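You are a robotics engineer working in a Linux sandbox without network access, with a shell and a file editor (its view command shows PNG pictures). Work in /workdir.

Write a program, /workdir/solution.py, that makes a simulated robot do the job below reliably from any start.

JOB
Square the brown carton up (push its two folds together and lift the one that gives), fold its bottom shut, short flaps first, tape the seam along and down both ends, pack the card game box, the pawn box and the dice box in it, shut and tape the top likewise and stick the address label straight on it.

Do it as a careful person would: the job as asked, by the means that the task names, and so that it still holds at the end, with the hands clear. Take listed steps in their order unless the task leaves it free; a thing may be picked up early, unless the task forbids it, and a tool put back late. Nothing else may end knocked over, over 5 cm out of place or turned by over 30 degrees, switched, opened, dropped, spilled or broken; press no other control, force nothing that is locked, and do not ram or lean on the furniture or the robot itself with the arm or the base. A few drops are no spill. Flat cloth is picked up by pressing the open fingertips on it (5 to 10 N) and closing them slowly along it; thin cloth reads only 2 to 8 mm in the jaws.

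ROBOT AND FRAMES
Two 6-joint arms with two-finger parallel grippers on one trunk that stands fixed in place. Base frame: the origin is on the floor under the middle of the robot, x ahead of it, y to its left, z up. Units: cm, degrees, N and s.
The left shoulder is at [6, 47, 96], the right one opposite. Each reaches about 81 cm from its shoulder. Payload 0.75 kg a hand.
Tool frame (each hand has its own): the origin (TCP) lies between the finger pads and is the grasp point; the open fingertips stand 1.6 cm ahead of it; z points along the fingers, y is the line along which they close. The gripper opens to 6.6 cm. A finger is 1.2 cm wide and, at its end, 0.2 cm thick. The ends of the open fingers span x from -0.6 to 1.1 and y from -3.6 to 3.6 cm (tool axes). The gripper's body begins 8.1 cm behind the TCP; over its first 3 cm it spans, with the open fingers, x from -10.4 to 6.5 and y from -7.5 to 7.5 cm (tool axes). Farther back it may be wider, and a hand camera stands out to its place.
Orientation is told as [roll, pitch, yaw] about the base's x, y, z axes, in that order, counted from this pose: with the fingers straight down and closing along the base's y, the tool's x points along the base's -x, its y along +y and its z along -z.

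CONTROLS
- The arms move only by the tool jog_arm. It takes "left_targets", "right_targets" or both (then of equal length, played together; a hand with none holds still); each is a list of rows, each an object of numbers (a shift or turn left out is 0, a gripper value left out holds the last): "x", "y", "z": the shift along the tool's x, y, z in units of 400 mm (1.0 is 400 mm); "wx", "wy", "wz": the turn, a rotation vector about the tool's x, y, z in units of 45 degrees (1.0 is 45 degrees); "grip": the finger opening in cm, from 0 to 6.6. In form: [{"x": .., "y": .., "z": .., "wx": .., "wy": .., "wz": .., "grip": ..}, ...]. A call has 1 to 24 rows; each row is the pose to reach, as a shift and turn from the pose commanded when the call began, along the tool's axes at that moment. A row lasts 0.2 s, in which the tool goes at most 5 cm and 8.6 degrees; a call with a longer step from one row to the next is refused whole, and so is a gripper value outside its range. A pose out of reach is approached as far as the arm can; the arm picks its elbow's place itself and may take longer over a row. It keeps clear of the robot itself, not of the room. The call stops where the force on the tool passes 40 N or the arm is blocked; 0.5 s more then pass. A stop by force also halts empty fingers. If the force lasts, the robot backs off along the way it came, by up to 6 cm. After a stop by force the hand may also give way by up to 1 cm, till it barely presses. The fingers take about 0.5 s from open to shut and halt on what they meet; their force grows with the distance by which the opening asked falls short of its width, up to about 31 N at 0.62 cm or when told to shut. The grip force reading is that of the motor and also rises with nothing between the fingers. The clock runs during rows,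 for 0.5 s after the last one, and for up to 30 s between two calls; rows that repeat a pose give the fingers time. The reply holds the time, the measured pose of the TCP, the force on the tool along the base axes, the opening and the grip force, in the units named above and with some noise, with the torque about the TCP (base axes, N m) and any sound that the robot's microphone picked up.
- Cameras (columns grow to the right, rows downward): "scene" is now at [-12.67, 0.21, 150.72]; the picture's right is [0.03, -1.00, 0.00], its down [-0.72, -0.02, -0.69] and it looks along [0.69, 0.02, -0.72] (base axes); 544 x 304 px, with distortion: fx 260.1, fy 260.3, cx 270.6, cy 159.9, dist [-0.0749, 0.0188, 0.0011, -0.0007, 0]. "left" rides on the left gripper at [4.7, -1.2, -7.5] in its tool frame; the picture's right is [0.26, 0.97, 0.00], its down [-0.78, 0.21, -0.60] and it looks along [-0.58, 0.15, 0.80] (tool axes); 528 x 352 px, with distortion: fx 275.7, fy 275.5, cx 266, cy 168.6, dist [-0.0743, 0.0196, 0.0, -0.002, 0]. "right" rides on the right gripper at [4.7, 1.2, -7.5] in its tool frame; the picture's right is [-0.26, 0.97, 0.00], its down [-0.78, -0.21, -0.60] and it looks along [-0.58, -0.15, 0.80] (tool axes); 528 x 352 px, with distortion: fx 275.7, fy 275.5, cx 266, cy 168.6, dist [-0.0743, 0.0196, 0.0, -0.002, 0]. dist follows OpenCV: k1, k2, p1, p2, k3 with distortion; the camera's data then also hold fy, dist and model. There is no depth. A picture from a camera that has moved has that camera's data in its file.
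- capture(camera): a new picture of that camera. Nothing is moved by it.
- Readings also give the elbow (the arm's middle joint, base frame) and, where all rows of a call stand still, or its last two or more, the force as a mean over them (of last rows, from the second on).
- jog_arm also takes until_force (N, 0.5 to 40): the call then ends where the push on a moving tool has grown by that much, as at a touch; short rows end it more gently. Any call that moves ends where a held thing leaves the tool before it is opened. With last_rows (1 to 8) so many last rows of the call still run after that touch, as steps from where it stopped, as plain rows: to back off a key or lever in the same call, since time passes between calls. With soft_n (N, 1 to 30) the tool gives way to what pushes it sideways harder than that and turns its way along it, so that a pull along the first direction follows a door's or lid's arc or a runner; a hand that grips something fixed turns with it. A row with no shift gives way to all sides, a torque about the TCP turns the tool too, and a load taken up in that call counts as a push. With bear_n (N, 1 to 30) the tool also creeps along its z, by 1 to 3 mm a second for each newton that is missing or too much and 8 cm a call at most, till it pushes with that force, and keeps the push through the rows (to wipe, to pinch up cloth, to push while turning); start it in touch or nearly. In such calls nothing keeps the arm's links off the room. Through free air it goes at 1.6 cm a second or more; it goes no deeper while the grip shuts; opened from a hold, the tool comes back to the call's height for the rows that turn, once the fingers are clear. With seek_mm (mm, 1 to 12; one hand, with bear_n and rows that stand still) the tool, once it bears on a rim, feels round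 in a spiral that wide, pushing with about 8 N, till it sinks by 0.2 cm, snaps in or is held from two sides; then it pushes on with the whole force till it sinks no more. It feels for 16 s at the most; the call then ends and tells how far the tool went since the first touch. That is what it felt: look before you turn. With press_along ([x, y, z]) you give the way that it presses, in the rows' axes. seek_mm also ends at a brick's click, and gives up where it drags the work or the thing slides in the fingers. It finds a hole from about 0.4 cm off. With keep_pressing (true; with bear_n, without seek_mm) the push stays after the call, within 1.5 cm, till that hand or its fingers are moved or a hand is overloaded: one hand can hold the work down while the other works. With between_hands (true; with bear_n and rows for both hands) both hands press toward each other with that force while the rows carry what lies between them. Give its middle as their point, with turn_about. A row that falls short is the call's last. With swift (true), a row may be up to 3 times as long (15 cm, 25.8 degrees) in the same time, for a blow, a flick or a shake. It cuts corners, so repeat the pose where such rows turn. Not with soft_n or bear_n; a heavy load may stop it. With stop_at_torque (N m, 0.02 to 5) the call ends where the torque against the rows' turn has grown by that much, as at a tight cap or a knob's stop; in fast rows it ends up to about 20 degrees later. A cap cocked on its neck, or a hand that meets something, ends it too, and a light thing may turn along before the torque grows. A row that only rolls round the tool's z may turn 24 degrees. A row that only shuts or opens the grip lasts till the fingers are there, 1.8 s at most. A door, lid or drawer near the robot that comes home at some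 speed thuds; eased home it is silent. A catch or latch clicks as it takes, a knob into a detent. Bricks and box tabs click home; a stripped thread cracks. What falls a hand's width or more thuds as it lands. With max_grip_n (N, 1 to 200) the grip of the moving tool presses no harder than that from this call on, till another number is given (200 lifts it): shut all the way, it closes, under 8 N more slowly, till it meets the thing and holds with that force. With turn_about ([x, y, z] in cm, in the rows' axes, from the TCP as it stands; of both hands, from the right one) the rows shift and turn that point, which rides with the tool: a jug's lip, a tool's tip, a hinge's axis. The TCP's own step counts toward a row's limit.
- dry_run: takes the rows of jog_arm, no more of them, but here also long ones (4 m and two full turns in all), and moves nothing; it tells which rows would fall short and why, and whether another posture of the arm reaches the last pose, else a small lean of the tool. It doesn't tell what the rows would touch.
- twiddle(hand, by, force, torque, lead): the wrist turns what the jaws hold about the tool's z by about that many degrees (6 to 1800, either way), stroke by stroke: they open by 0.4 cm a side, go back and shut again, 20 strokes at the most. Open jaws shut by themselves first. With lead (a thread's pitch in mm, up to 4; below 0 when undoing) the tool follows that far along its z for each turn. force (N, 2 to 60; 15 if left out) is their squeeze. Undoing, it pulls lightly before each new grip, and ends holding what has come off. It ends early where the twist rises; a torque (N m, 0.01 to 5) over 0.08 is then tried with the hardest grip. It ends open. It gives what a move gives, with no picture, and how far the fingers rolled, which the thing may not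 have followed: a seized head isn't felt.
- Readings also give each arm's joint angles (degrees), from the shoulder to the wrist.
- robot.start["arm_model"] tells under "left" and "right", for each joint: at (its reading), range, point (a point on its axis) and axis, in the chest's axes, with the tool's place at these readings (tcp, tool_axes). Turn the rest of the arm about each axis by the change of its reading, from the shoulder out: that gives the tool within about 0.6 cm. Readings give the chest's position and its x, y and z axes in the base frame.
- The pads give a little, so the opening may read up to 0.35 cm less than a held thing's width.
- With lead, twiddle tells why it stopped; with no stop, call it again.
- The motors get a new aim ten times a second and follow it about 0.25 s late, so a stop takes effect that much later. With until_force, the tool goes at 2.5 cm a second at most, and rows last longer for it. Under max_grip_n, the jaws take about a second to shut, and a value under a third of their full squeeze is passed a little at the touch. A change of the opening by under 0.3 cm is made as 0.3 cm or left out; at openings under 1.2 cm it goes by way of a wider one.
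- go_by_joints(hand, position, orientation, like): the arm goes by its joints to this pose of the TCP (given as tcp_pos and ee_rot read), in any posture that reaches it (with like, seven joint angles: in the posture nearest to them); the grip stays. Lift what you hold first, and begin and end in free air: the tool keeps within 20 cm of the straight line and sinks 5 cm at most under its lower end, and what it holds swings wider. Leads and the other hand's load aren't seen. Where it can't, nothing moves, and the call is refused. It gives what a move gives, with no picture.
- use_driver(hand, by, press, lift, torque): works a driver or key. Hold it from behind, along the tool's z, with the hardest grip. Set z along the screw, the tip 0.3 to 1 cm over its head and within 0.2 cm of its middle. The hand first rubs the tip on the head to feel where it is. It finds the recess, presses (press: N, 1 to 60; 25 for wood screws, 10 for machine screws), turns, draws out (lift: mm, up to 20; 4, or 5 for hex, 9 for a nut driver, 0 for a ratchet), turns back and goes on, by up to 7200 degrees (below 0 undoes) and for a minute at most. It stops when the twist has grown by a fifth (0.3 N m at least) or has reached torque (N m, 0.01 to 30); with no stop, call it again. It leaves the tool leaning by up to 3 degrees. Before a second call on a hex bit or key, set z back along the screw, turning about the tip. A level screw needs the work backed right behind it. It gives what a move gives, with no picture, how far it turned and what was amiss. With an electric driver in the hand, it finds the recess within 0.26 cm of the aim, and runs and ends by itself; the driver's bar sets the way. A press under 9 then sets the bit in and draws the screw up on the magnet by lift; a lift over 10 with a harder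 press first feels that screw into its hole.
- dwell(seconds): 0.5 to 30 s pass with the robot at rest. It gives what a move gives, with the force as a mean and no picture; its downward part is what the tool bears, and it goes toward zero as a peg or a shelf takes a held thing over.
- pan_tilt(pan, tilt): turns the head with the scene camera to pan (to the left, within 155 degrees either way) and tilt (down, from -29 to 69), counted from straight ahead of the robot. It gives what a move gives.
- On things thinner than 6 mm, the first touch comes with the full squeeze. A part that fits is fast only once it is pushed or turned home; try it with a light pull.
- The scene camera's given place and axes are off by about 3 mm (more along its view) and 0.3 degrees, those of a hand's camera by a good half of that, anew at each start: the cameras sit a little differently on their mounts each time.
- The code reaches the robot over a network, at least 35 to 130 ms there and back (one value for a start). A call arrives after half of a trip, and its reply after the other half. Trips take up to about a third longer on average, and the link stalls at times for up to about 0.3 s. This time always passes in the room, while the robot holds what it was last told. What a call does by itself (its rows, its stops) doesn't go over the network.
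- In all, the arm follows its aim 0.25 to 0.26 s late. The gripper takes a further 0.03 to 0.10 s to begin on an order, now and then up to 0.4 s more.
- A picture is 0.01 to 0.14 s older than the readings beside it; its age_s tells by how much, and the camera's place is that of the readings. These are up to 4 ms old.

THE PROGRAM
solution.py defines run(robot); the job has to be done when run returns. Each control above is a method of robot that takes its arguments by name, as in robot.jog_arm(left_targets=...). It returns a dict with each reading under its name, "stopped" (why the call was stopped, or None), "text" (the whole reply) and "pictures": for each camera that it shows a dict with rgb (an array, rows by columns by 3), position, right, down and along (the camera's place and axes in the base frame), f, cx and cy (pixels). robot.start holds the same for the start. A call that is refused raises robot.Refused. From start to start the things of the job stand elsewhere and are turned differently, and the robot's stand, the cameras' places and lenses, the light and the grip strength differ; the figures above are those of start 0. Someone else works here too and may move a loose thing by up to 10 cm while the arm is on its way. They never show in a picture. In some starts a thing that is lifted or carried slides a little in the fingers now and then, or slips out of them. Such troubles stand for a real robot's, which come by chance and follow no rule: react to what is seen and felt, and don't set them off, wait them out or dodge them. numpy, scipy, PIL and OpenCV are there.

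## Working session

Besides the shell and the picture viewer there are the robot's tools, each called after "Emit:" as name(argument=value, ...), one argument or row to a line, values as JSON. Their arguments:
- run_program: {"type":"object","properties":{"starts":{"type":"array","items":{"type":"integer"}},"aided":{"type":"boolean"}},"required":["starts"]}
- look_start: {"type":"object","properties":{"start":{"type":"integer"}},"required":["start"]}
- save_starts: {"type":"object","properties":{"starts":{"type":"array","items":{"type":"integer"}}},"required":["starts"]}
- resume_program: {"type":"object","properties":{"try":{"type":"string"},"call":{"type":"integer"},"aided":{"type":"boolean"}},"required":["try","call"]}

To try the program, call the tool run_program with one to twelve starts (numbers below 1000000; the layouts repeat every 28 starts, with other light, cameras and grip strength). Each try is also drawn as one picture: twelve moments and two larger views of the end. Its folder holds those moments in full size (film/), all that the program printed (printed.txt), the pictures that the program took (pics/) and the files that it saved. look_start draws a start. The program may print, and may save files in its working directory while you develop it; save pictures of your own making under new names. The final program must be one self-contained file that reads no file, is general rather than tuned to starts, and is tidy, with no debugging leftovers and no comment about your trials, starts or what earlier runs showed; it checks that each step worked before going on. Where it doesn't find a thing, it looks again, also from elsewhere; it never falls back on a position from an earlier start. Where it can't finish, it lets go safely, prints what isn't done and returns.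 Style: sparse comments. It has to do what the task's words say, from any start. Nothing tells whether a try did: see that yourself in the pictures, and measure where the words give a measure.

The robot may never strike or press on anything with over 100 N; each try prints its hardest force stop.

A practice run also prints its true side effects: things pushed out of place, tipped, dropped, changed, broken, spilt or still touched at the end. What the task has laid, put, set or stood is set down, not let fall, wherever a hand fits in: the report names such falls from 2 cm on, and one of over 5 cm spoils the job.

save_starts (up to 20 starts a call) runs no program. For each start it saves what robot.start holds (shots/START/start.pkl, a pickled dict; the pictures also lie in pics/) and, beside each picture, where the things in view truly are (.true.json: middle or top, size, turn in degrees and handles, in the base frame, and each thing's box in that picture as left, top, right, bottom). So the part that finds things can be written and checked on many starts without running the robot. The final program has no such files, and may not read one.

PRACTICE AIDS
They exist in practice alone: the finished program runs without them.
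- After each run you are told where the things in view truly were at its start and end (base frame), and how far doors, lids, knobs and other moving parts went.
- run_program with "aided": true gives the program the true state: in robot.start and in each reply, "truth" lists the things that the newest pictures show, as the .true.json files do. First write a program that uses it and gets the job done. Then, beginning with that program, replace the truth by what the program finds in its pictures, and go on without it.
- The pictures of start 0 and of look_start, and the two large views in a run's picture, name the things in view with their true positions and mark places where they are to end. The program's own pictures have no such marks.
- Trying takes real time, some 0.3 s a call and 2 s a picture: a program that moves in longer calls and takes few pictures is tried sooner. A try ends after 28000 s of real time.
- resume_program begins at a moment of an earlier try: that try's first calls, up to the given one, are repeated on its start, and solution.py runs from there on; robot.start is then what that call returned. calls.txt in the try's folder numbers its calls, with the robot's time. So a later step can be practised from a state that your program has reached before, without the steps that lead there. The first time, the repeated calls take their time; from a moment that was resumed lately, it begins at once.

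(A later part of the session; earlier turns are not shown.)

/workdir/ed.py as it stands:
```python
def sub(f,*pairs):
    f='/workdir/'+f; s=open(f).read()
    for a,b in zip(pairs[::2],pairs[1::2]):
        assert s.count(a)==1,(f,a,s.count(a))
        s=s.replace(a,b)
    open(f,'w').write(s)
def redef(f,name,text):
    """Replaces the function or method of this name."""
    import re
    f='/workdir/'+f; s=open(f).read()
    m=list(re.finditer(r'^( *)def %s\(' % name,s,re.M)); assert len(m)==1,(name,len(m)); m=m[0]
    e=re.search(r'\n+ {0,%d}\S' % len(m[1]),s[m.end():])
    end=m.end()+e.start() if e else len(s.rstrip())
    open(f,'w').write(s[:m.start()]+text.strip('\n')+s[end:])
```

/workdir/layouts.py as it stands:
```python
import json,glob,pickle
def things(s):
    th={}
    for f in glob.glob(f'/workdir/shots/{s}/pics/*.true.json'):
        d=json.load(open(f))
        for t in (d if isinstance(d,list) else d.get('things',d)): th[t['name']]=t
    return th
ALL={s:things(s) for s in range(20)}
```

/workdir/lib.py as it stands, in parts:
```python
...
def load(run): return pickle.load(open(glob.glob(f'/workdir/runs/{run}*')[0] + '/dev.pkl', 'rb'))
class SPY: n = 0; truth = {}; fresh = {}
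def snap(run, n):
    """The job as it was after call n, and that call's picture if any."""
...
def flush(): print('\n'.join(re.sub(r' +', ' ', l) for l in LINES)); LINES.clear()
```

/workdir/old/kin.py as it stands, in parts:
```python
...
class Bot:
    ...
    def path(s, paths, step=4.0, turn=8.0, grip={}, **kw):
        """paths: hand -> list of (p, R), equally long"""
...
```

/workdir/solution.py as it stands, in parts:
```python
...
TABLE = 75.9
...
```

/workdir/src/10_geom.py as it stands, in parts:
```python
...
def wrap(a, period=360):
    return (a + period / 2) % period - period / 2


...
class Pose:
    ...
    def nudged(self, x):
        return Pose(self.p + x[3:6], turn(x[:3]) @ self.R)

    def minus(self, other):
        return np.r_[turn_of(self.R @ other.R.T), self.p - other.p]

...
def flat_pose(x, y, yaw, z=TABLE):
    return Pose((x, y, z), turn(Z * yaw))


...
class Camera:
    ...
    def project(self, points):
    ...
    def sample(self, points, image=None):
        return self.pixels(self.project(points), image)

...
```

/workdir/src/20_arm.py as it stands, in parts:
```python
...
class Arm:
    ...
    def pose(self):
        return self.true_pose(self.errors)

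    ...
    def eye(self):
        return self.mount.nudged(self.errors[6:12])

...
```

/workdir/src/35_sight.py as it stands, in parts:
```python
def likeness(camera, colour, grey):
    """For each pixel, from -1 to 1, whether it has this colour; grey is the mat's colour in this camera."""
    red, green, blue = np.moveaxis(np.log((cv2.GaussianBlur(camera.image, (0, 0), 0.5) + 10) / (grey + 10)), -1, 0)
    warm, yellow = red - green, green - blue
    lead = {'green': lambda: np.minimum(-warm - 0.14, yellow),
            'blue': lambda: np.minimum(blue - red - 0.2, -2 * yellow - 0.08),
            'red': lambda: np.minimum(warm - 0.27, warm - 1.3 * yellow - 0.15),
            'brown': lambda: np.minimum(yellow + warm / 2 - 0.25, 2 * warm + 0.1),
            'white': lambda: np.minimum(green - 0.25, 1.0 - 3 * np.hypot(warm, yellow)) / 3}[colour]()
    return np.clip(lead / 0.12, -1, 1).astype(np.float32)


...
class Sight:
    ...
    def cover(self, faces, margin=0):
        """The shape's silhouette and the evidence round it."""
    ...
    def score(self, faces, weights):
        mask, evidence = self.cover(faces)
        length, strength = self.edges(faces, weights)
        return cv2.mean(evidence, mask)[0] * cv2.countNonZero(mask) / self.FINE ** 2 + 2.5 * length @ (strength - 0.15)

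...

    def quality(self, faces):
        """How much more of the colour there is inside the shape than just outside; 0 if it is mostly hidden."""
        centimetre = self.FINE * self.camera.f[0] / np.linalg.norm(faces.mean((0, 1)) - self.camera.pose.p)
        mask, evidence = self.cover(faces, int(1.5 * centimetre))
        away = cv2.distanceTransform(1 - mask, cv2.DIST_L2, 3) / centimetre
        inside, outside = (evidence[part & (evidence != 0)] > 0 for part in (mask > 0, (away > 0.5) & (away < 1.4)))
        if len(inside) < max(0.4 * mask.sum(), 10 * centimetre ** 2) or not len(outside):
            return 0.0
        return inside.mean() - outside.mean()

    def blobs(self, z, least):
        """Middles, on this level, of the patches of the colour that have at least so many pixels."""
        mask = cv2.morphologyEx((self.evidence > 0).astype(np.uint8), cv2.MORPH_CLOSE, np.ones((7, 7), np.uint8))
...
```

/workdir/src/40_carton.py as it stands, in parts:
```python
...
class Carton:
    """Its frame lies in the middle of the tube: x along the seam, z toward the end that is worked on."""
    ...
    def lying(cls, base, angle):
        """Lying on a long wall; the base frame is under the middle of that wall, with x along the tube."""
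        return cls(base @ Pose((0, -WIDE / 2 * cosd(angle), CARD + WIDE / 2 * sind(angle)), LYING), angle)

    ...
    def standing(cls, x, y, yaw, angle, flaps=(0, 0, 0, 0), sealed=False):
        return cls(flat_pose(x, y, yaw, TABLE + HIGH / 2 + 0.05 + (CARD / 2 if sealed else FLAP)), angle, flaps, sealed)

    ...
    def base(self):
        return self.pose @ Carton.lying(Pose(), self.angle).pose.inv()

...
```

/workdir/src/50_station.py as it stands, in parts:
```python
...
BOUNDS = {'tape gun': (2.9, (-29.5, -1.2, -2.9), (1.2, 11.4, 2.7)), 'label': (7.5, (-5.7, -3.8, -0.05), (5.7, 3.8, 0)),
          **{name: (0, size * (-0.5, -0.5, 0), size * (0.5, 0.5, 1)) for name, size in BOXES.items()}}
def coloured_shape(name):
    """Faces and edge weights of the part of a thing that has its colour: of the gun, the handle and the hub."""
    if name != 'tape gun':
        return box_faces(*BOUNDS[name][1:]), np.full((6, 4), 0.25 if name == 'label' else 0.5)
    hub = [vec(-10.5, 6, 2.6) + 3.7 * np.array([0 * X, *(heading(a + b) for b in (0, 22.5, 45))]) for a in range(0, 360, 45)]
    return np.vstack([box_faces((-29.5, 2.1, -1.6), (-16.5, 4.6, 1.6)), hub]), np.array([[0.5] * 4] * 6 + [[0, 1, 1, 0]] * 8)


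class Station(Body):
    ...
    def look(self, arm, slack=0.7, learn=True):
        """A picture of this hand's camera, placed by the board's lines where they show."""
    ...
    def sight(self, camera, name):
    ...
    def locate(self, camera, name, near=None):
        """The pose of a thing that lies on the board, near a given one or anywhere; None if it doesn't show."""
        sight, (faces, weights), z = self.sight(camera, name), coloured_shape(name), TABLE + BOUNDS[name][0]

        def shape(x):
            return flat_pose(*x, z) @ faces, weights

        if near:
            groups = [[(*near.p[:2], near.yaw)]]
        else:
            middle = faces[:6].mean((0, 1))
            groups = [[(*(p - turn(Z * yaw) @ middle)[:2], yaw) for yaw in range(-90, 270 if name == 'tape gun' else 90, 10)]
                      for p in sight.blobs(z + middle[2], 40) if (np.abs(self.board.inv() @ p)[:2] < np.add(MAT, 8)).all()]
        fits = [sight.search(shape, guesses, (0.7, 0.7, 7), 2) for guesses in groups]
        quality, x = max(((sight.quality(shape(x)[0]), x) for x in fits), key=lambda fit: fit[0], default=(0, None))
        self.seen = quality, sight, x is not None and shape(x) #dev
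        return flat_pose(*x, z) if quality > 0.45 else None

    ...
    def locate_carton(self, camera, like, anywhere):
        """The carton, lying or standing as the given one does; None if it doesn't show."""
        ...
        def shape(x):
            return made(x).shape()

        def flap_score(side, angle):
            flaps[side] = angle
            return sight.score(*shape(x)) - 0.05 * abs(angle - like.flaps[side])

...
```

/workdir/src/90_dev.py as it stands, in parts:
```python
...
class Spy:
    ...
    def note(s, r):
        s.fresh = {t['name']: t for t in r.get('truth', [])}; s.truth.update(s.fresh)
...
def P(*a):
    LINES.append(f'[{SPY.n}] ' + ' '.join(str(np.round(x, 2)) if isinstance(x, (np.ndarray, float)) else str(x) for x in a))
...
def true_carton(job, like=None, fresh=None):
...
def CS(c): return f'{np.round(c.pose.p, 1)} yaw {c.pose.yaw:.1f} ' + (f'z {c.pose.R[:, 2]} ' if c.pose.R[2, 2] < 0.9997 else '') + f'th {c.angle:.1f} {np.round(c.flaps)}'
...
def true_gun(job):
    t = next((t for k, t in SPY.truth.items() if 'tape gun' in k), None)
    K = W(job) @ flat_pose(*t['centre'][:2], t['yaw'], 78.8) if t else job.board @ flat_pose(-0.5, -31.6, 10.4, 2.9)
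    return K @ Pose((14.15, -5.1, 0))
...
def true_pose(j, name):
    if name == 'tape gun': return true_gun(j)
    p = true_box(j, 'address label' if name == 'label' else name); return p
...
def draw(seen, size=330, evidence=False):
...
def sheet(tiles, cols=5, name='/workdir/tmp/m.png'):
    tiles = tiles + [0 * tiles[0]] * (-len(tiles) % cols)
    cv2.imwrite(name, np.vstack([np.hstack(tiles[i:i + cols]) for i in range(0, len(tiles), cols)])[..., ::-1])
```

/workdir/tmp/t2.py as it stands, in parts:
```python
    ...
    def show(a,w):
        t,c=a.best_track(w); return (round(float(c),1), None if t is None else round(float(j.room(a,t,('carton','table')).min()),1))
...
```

```bash
cd /workdir && cat > tmp/d.py <<'E'
import sys,time; sys.path.insert(0,'/workdir')
from lib import *
from layouts import ALL
tiles=[]
for n in range(20):
    s=pickle.load(open(f'/workdir/shots/{n}/start.pkl','rb')); th=ALL[n]
    cam=Camera('scene',s['pictures']['scene']); c=cam.project(np.array(th['address label']['centre'])); k=2
    tiles.append(cv2.warpAffine(cam.image, np.c_[np.eye(2) * k, 90 - k * c], (180,180), flags=cv2.INTER_CUBIC).clip(0, 255).astype(np.uint8))
for r in ('007','063_start1','063_start2'):
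    d=load(r); n=min(d['pics']); cam=Camera(*d['pics'][n]); t=[e for e in d['log'] if e['n']==n][0]['truth']['address label']; c=cam.project(np.array(t['centre']))
    tiles.append(cv2.warpAffine(cam.image, np.c_[np.eye(2) * k, 90 - k * c], (180,180), flags=cv2.INTER_CUBIC).clip(0, 255).astype(np.uint8))
sheet(tiles,8)
E
python3 tmp/d.py
```

```text
(no output)
```

View /workdir/tmp/m.png

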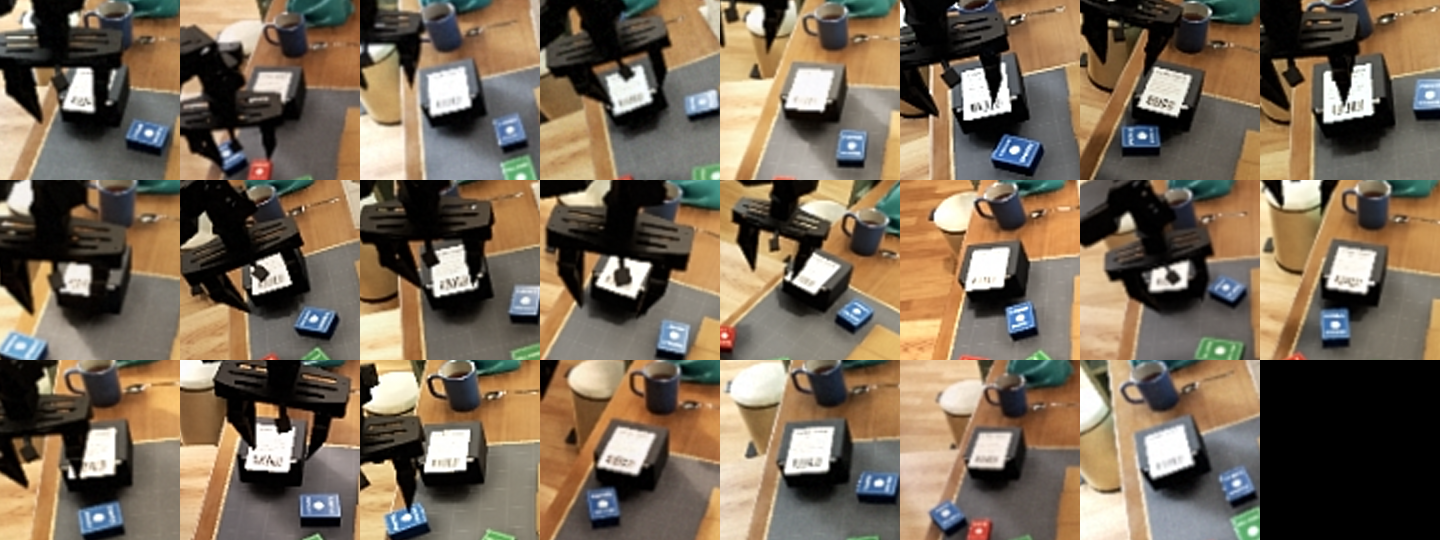

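```bash
cd /workdir && python3 - <<'E'
from ed import *
redef('src/35_sight.py','quality','''
    def quality(self, faces):
        """How much more of the colour there is inside the shape than just outside, less for what doesn't show."""
        centimetre = self.FINE * self.camera.f[0] / np.linalg.norm(faces.mean((0, 1)) - self.camera.pose.p)
        mask, evidence = self.cover(faces, int(1.5 * centimetre))
        away = cv2.distanceTransform(1 - mask, cv2.DIST_L2, 3) / centimetre
        inside, outside = (evidence[part & (evidence != 0)] > 0 for part in (mask > 0, (away > 0.5) & (away < 1.4)))
        if not len(inside) or not len(outside):
            return 0.0
        shown = len(inside) / mask.sum() * np.isfinite(self.camera.sample(faces)).mean()
        return inside.mean() - outside.mean() - (1 - shown) ** 2
''')
sub('src/50_station.py',"if quality > 0.45 else None","if quality > (0.86 if name == 'label' and not near else 0.55) else None")
E
cat > tmp/e.py <<'E'
import sys,time; sys.path.insert(0,'/workdir')
from lib import *
tiles=[]; rng=np.random.default_rng(1)
for r in sys.argv[1:]:
    d=load(r)
    ns=[n for n,(c,p) in d['pics'].items() if c=='scene' and n in d['snaps']]
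    print(r,ns)
E
python3 tmp/e.py 007 014 020 021 023 027 032 033 036 037 044 045 056 057 059 060 062
```

```text
007 [5]
014 [16, 29, 34, 37]
020 [16, 25, 33]
021 [36, 40, 45]
023 [46, 52, 54, 56, 58, 60, 62]
027 [46, 54, 58, 63, 65, 67, 69, 71, 73, 75, 77, 79, 81, 83, 85, 87, 89]
032 [60, 67, 69, 71, 73, 75, 77, 79, 81, 83, 85]
033 [86, 94, 98, 103, 105, 107, 109, 111, 113, 115, 117]
036 [86, 96, 99, 106, 109, 113, 116, 120, 123, 127, 130, 132, 137, 141]
037 [86, 93, 96, 99, 100, 104, 107, 110, 111, 116, 120, 125, 127, 129, 131, 133, 135, 137]
044 [121, 126, 130, 134, 136, 138, 140, 142, 144, 146, 149, 160, 167]
045 [130, 134, 137, 140, 143, 144, 147, 158, 165]
056 [173, 184, 191, 202, 210]
057 [220, 225, 227, 229, 231, 233, 235, 237, 239, 241, 243, 245]
059 [223, 231, 233, 236, 246, 255, 293, 331, 368]
060 [375, 378, 381, 385, 391, 395, 401, 405, 414, 421, 425, 429, 489]
062 []
```

```bash
cd /workdir && cat > tmp/e.py <<'E'
import sys,time; sys.path.insert(0,'/workdir')
from lib import *
tiles=[]; rng=np.random.default_rng(1)
S_=lambda yaw,fl=(0,0,0,0),sealed=False: Carton.standing(43,-15,yaw,88,fl,sealed)
cases=[('014',37,None),('020',33,None),('021',45,None),('023',62,S_(-22)),('027',58,S_(-75)),('032',85,S_(-75)),('033',98,S_(0)),('037',100,S_(-75)),('037',111,S_(-75)),('044',130,S_(-25)),('045',147,S_(-25)),('057',220,S_(-25)),
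 ('059',246,S_(30,sealed=True)),('059',255,S_(-60,sealed=True)),('059',293,S_(-90,sealed=True)),('059',368,S_(-90,sealed=True)),('060',391,S_(-60,sealed=True)),('060',405,S_(-60,sealed=True)),('060',414,S_(-30,sealed=True)),('060',429,S_(-30,sealed=True)),('060',489,S_(-30,sealed=True))]
for r,n,like in cases:
    j,cam=snap(r,n); t0=time.time()
    j.things={}; j.note('tape gun',true_gun(j))
    t=true_carton(j,like or Carton.lying(j.board,40))
    if like: g=Carton.standing(*(t.pose.p[:2]+rng.normal(0,1,2)),t.pose.yaw+rng.normal(0,4),t.angle+rng.normal(0,3),t.flaps+rng.normal(0,5,4),like.sealed)
    else: g=Carton.lying(flat_pose(*(t.base.p[:2]+rng.normal(0,1,2)),t.base.yaw+rng.normal(0,4)),83)
    c=j.locate_carton(cam,g,False); a=''
    if not c: c=j.locate_carton(cam,g,True); a='any'
    tiles.append(draw(j.seen,250)); P(r,'true',CS(t))
    if c:
        d = c.pose.minus(t.pose); P(f'    {a} q{j.seen[0]:.2f} err {np.round(d[3:5], 1)} {d[2]:.1f} th{c.angle - t.angle:+.0f} {np.round(c.flaps - t.flaps)}',round(time.time()-t0))
    else: P('none',j.seen[0])
    flush()
sheet(tiles,7)
E
python3 tmp/e.py
```

```text
[37] 014 true [ 46.1 -17.2 78.4] yaw 84.1 z [ 0.99 -0.1 0. ] th 15.2 [ 0. -0. 0. 0.]
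[37] q0.82 err [-0.2 -0. ] -0.5 th+2 [ 0. 0. 0. -0.] 1
[33] 020 true [47.1 -8.8 84.6] yaw 84.2 z [ 0.99 -0.1 0.01] th 94.1 [ 0. -0. 0. 0.]
[33] q0.93 err [ 0. -0.3] -1.9 th-2 [ 0. 0. 0. -0.] 0
[45] 021 true [ 46.7 -17.7 84.2] yaw 84.4 z [ 1. -0.1 -0. ] th 83.1 [-0. 0. 0. 0.]
[45] q0.95 err [-0.2 0. ] -0.3 th+1 [ 0. 0. 0. -0.] 0
[62] 023 true [ 46.6 -13.3 89. ] yaw -21.8 th 100.9 [-0. 0. 1. 0.]
[62] q0.82 err [-0.1 -0.2] 0.4 th+1 [ 0. 3. -1. 3.] 1
[58] 027 true [ 43.9 -14.6 89. ] yaw -75.0 th 96.8 [-0. 0. 1. 0.]
[58] q0.93 err [-0. 0.1] -0.1 th+2 [-3. 3. -1. 2.] 1
[85] 032 true [ 44.3 -14.6 89. ] yaw -74.9 th 92.4 [62. 66. -1. -2.]
[85] q0.93 err [ 0.1 -0.1] 0.6 th+2 [ 1. -0. -2. -2.] 1
[98] 033 true [ 42.1 -14.1 89. ] yaw -0.2 th 92.5 [62. 66. -1. 0.]
[98] q0.71 err [ 0. -0.] -0.8 th-1 [ 1. -3. 1. -0.] 1
[100] 037 true [ 43.6 -14.4 89. ] yaw -73.1 th 92.6 [114. 66. -1. -1.]
[100] q0.95 err [-0. -0.1] 0.0 th+2 [-81. -0. -2. -2.] 1
[111] 037 true [ 43.5 -13.7 89. ] yaw -73.7 th 92.4 [96. 97. -1. -1.]
[111] q0.92 err [-0. 0.] -0.2 th+2 [ 6. -4. -8. -2.] 1
[130] 044 true [ 41.9 -15.2 89. ] yaw -24.5 th 92.4 [96. 96. -1. 0.]
[130] q0.78 err [ 0. -0.3] 0.5 th-0 [ 3. -3. -2. 3.] 1
[147] 045 true [ 41.7 -14.9 89. ] yaw -21.4 th 92.4 [94. 96. 90. 90.]
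[147] none 0.53
[220] 057 true [ 41.8 -15. 89. ] yaw -21.3 th 92.4 [94. 95. 90. 90.]
[220] q0.83 err [-0. -0.2] -0.6 th+1 [-10. 16. -0. -0.] 1
[246] 059 true [ 43.2 -17. 81.2] yaw 48.5 th 87.6 [ 0. -0. -0. 1.]
[246] q0.86 err [ 0.1 -0.1] -0.9 th-1 [ 0. 0. 12. 2.] 1
[255] 059 true [ 43. -17.4 81.2] yaw -59.8 th 87.6 [-0. 0. 1. 0.]
[255] q0.89 err [-0.3 -0.1] 1.6 th+2 [ 0. 3. -4. 60.] 1
[293] 059 true [ 43. -17.4 81.2] yaw -59.8 th 87.6 [-0. 0. 1. 0.]
[293] q0.87 err [-0.1 -0.2] -0.7 th+2 [ 3. 0. -1. 54.] 1
[368] 059 true [ 43. -17.4 81.2] yaw -59.8 th 87.6 [-0. 0. 1. 0.]
[368] q0.88 err [-0.1 -0.1] 1.7 th+2 [ 0. 3. -1. 45.] 1
[391] 060 true [ 42.5 -16.7 81.2] yaw -60.0 th 87.6 [152. 55. 0. 0.]
[391] q0.79 err [-0.2 -0.2] 0.7 th+1 [-41. -1. -3. 3.] 1
[405] 060 true [ 42.8 -17.1 81.2] yaw -60.6 th 87.6 [92. 93. 0. 0.]
[405] q0.83 err [ 0. -0.1] 1.0 th+3 [ 10. -24. -0. -3.] 1
[414] 060 true [ 42.9 -17.2 81.2] yaw -29.5 th 87.6 [92. 93. 0. 1.]
[414] q0.80 err [-0. -0.4] 0.4 th+1 [ 4. -6. -3. -1.] 1
[429] 060 true [ 42.8 -17.4 81.1] yaw -28.5 th 87.6 [92. 92. 90. 90.]
[429] q0.72 err [ 0. -0.2] 0.3 th+3 [ 19. -44. -69. -0.] 1Traceback (most recent call last):
  File "/workdir/tmp/e.py", line 10, in <module>
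    t=true_carton(j,like or Carton.lying(j.board,40))
  File "<string>", line 1701, in true_carton
AssertionError
```

View /workdir/tmp/m.png

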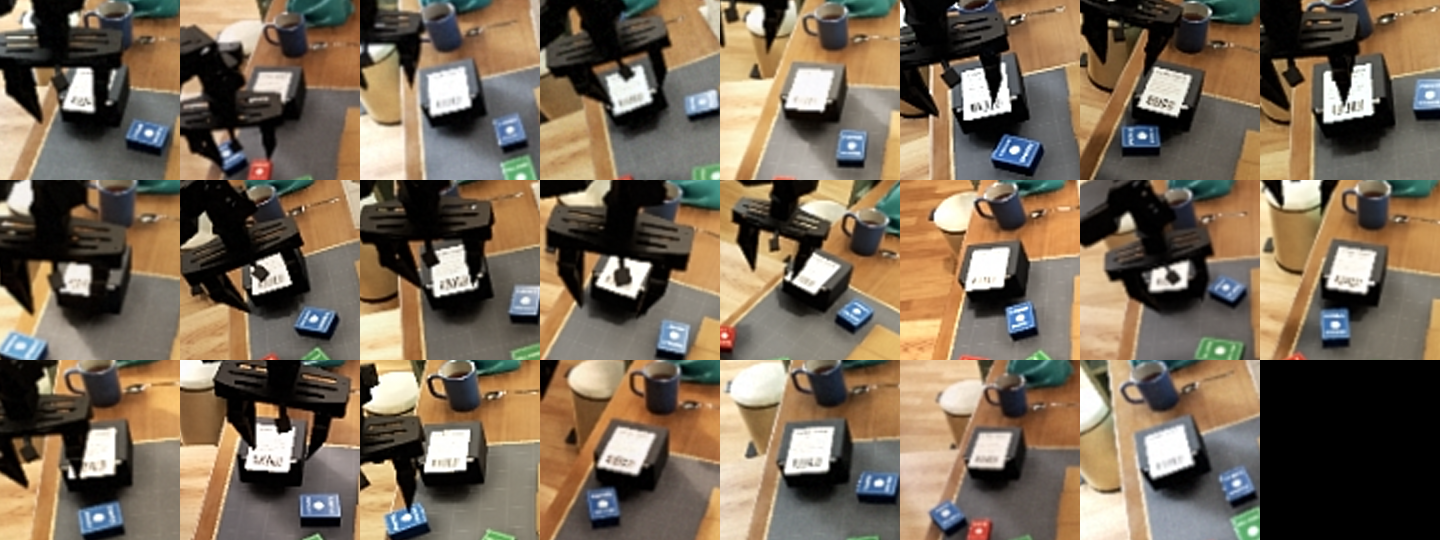

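```bash
cd /workdir && sed -i "s/    t=true_carton(j,like or Carton.lying(j.board,40))/    t=true_carton(j,like or Carton.lying(j.board,40)) if n!=489 else t/" tmp/e.py && python3 tmp/e.py | tail -2
```

```text
[489] 060 true [ 42.8 -17.4 81.1] yaw -28.5 th 87.6 [92. 92. 90. 90.]
[489] q0.87 err [ 0.3 -0.2] -0.3 th+3 [ 19. -11. 6. -0.] 1
```

View /workdir/tmp/m.png

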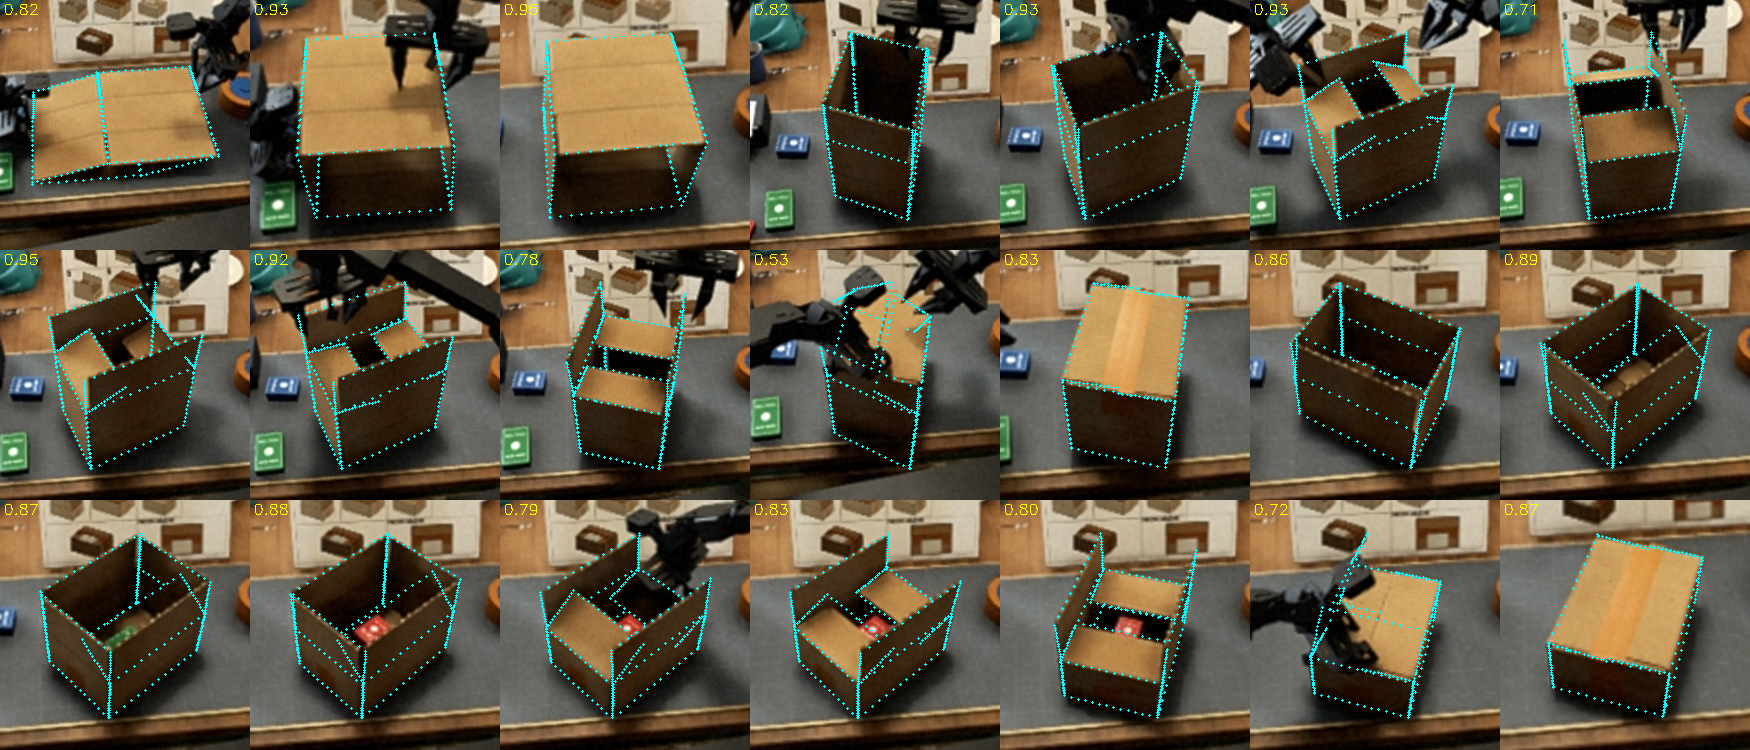

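```bash
cd /workdir && python3 - <<'E'
from ed import *
sub('src/50_station.py',"return sight.score(*shape(x)) - 0.05 * abs(angle - like.flaps[side])","return sight.score(*shape(x)) - 30 * np.tanh(abs(angle - like.flaps[side]) / 40) ** 2")
sub('src/35_sight.py',"    return np.clip(lead / 0.12, -1, 1).astype(np.float32)","    return np.clip(lead / 0.12, -np.clip(camera.image.max(-1) / 15 - 0.8, 0.05, 1) if colour == 'brown' else -1, 1).astype(np.float32)",
'''        inside, outside = (evidence[part & (evidence != 0)] > 0 for part in (mask > 0, (away > 0.5) & (away < 1.4)))''',
'''        inside, outside = (evidence[part & (np.abs(evidence) > 0.3)] > 0 for part in (mask > 0, (away > 0.5) & (away < 1.4)))''',
"shown = len(inside) / mask.sum() *","shown = (evidence[mask > 0] != 0).mean() *")
E
python3 tmp/e.py | grep -v true | cut -c1-70
cat > tmp/f.py <<'E'
import sys,time; sys.path.insert(0,'/workdir')
from lib import *
tiles=[]; rng=np.random.default_rng(1)
for r in sys.argv[1:]:
  d=load(r)
  for n,(c,p) in d['pics'].items():
    if c=='scene' or n not in d['snaps']: continue
    j,cam=snap(r,n); arm=getattr(j,c)
    if arm.opening<5.3 and r!='060': continue
    j.picture=lambda name: cam; cam=j.look(arm,slack=3 if n<12 else 0.7,learn=False); j.things={}
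    for name in BOUNDS:
        full=next((k for k in SPY.fresh if name in k and 'feeder' not in k),None)
        if not full or SPY.fresh[full]['centre'][2]>(84 if name=='label' else 79.2): continue
        t=true_pose(j,name); g=t.nudged(np.r_[0,0,rng.normal(0,4),rng.normal(0,.4,2),0]); t0=time.time()
        if np.isfinite(cam.sample(flat_pose(*t.p[:2],t.yaw,TABLE+BOUNDS[name][0])@coloured_shape(name)[0])).mean()<0.5: continue
        p=j.locate(cam,name,g); dd=p.minus(t) if p else np.zeros(6)*np.nan
        print(r,n,c[0],name[:5],f'd{np.linalg.norm(t.p-cam.pose.p):.0f} q{j.seen[0]:.2f} {dd[3]:+.2f} {dd[4]:+.2f} {wrap(dd[2],180):+.1f}',round(time.time()-t0,1))
        tiles.append(draw(j.seen,200))
sheet(tiles[:32],8)
E
python3 tmp/f.py 059 060
```

```text
[37] q0.86 err [-0.4 0. ] -1.3 th+3 [ 0. 0. 0. -0.] 1
[33] q0.97 err [ 0. -0.3] -2.0 th-2 [ 0. 0. 0. -0.] 0
[45] q0.98 err [-0.2 0.1] -0.2 th+1 [ 0. 0. 0. -0.] 0
[62] q0.97 err [-0.1 -0.2] 0.5 th+1 [ 0. 3. -1. 3.] 1
[58] q0.95 err [-0.1 0.1] -0.1 th+2 [-3. 3. -1. 2.] 1
[85] q0.99 err [ 0. -0.1] 1.0 th+2 [ 1. -0. -2. -2.] 1
[98] q0.86 err [ 0. -0.1] -1.1 th-2 [ 1. -3. 1. -0.] 1
[100] q0.98 err [-0.1 -0.1] 0.6 th+2 [-3. -0. -2. -2.] 1
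[111] q0.96 err [-0.1 0. ] -0.3 th+2 [-0. -4. -8. -2.] 1
[130] q0.86 err [-0. -0.3] 0.6 th-0 [ 3. -3. -2. 3.] 1
[147] none 0.62
[220] q0.84 err [-0.1 -0.2] -0.7 th-0 [-14. -2. -0. -0.] 1
[246] q0.89 err [ 0.1 -0.1] -1.1 th-1 [ 0. 0. 12. 2.] 1
[255] q0.91 err [-0.4 -0. ] 1.4 th+3 [ 0. 3. -4. 57.] 1
[293] q0.90 err [-0.1 -0.2] -0.7 th+2 [ 3. 0. -1. 54.] 1
[368] q0.91 err [-0.1 -0.1] 1.7 th+2 [ 0. 3. -1. 45.] 1
[391] q0.78 err [-0.2 -0.1] 0.7 th+2 [-41. 2. -0. 3.] 1
[405] q0.83 err [-0. -0.1] 1.0 th+3 [ 10. -21. -0. -3.] 1
[414] q0.85 err [ 0. -0.4] 0.7 th+0 [ 4. -39. -3. -1.] 1
[429] none 0.7
[489] q0.87 err [ 0.3 -0.2] -0.3 th+2 [-5. -2. -0. -0.] 1
059 257 l label d33 q0.64 +0.32 -0.00 +0.3 0.1
059 257 l card  d18 q0.69 +0.19 +0.14 +0.1 0.1
059 257 l pawn  d28 q0.93 +0.27 -0.02 -0.8 0.1
059 257 l dice  d20 q0.82 +0.27 +0.13 -0.3 0.1
059 274 r label d34 q0.94 +0.42 +0.10 +0.9 0.1
059 274 r card  d17 q0.65 +0.17 +0.13 -0.7 0.1
059 274 r pawn  d27 q0.93 +0.30 +0.01 -0.2 0.1
059 295 l card  d36 q0.00 +nan +nan +nan 0.1
059 295 l pawn  d18 q0.63 +0.18 +0.03 -0.4 0.1
059 312 r label d38 q0.94 +0.50 +0.09 +0.5 0.1
059 312 r pawn  d17 q0.60 +0.11 +0.13 -0.5 0.1
059 312 r dice  d23 q0.58 +0.22 +0.19 -0.1 0.1
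059 333 l label d36 q0.71 +0.30 -0.07 +0.7 0.1
059 333 l dice  d18 q0.75 +0.23 +0.16 -0.4 0.1
059 349 r label d39 q0.00 +nan +nan +nan 0.0
059 349 r dice  d17 q0.62 +0.11 +0.11 +0.2 0.1
060 491 l label d29 q0.97 +0.29 -0.09 +0.0 0.1
060 493 l label d24 q0.90 +0.42 -0.13 -0.1 0.1
060 498 l label d24 q0.55 +0.39 +0.08 +0.9 0.1
```

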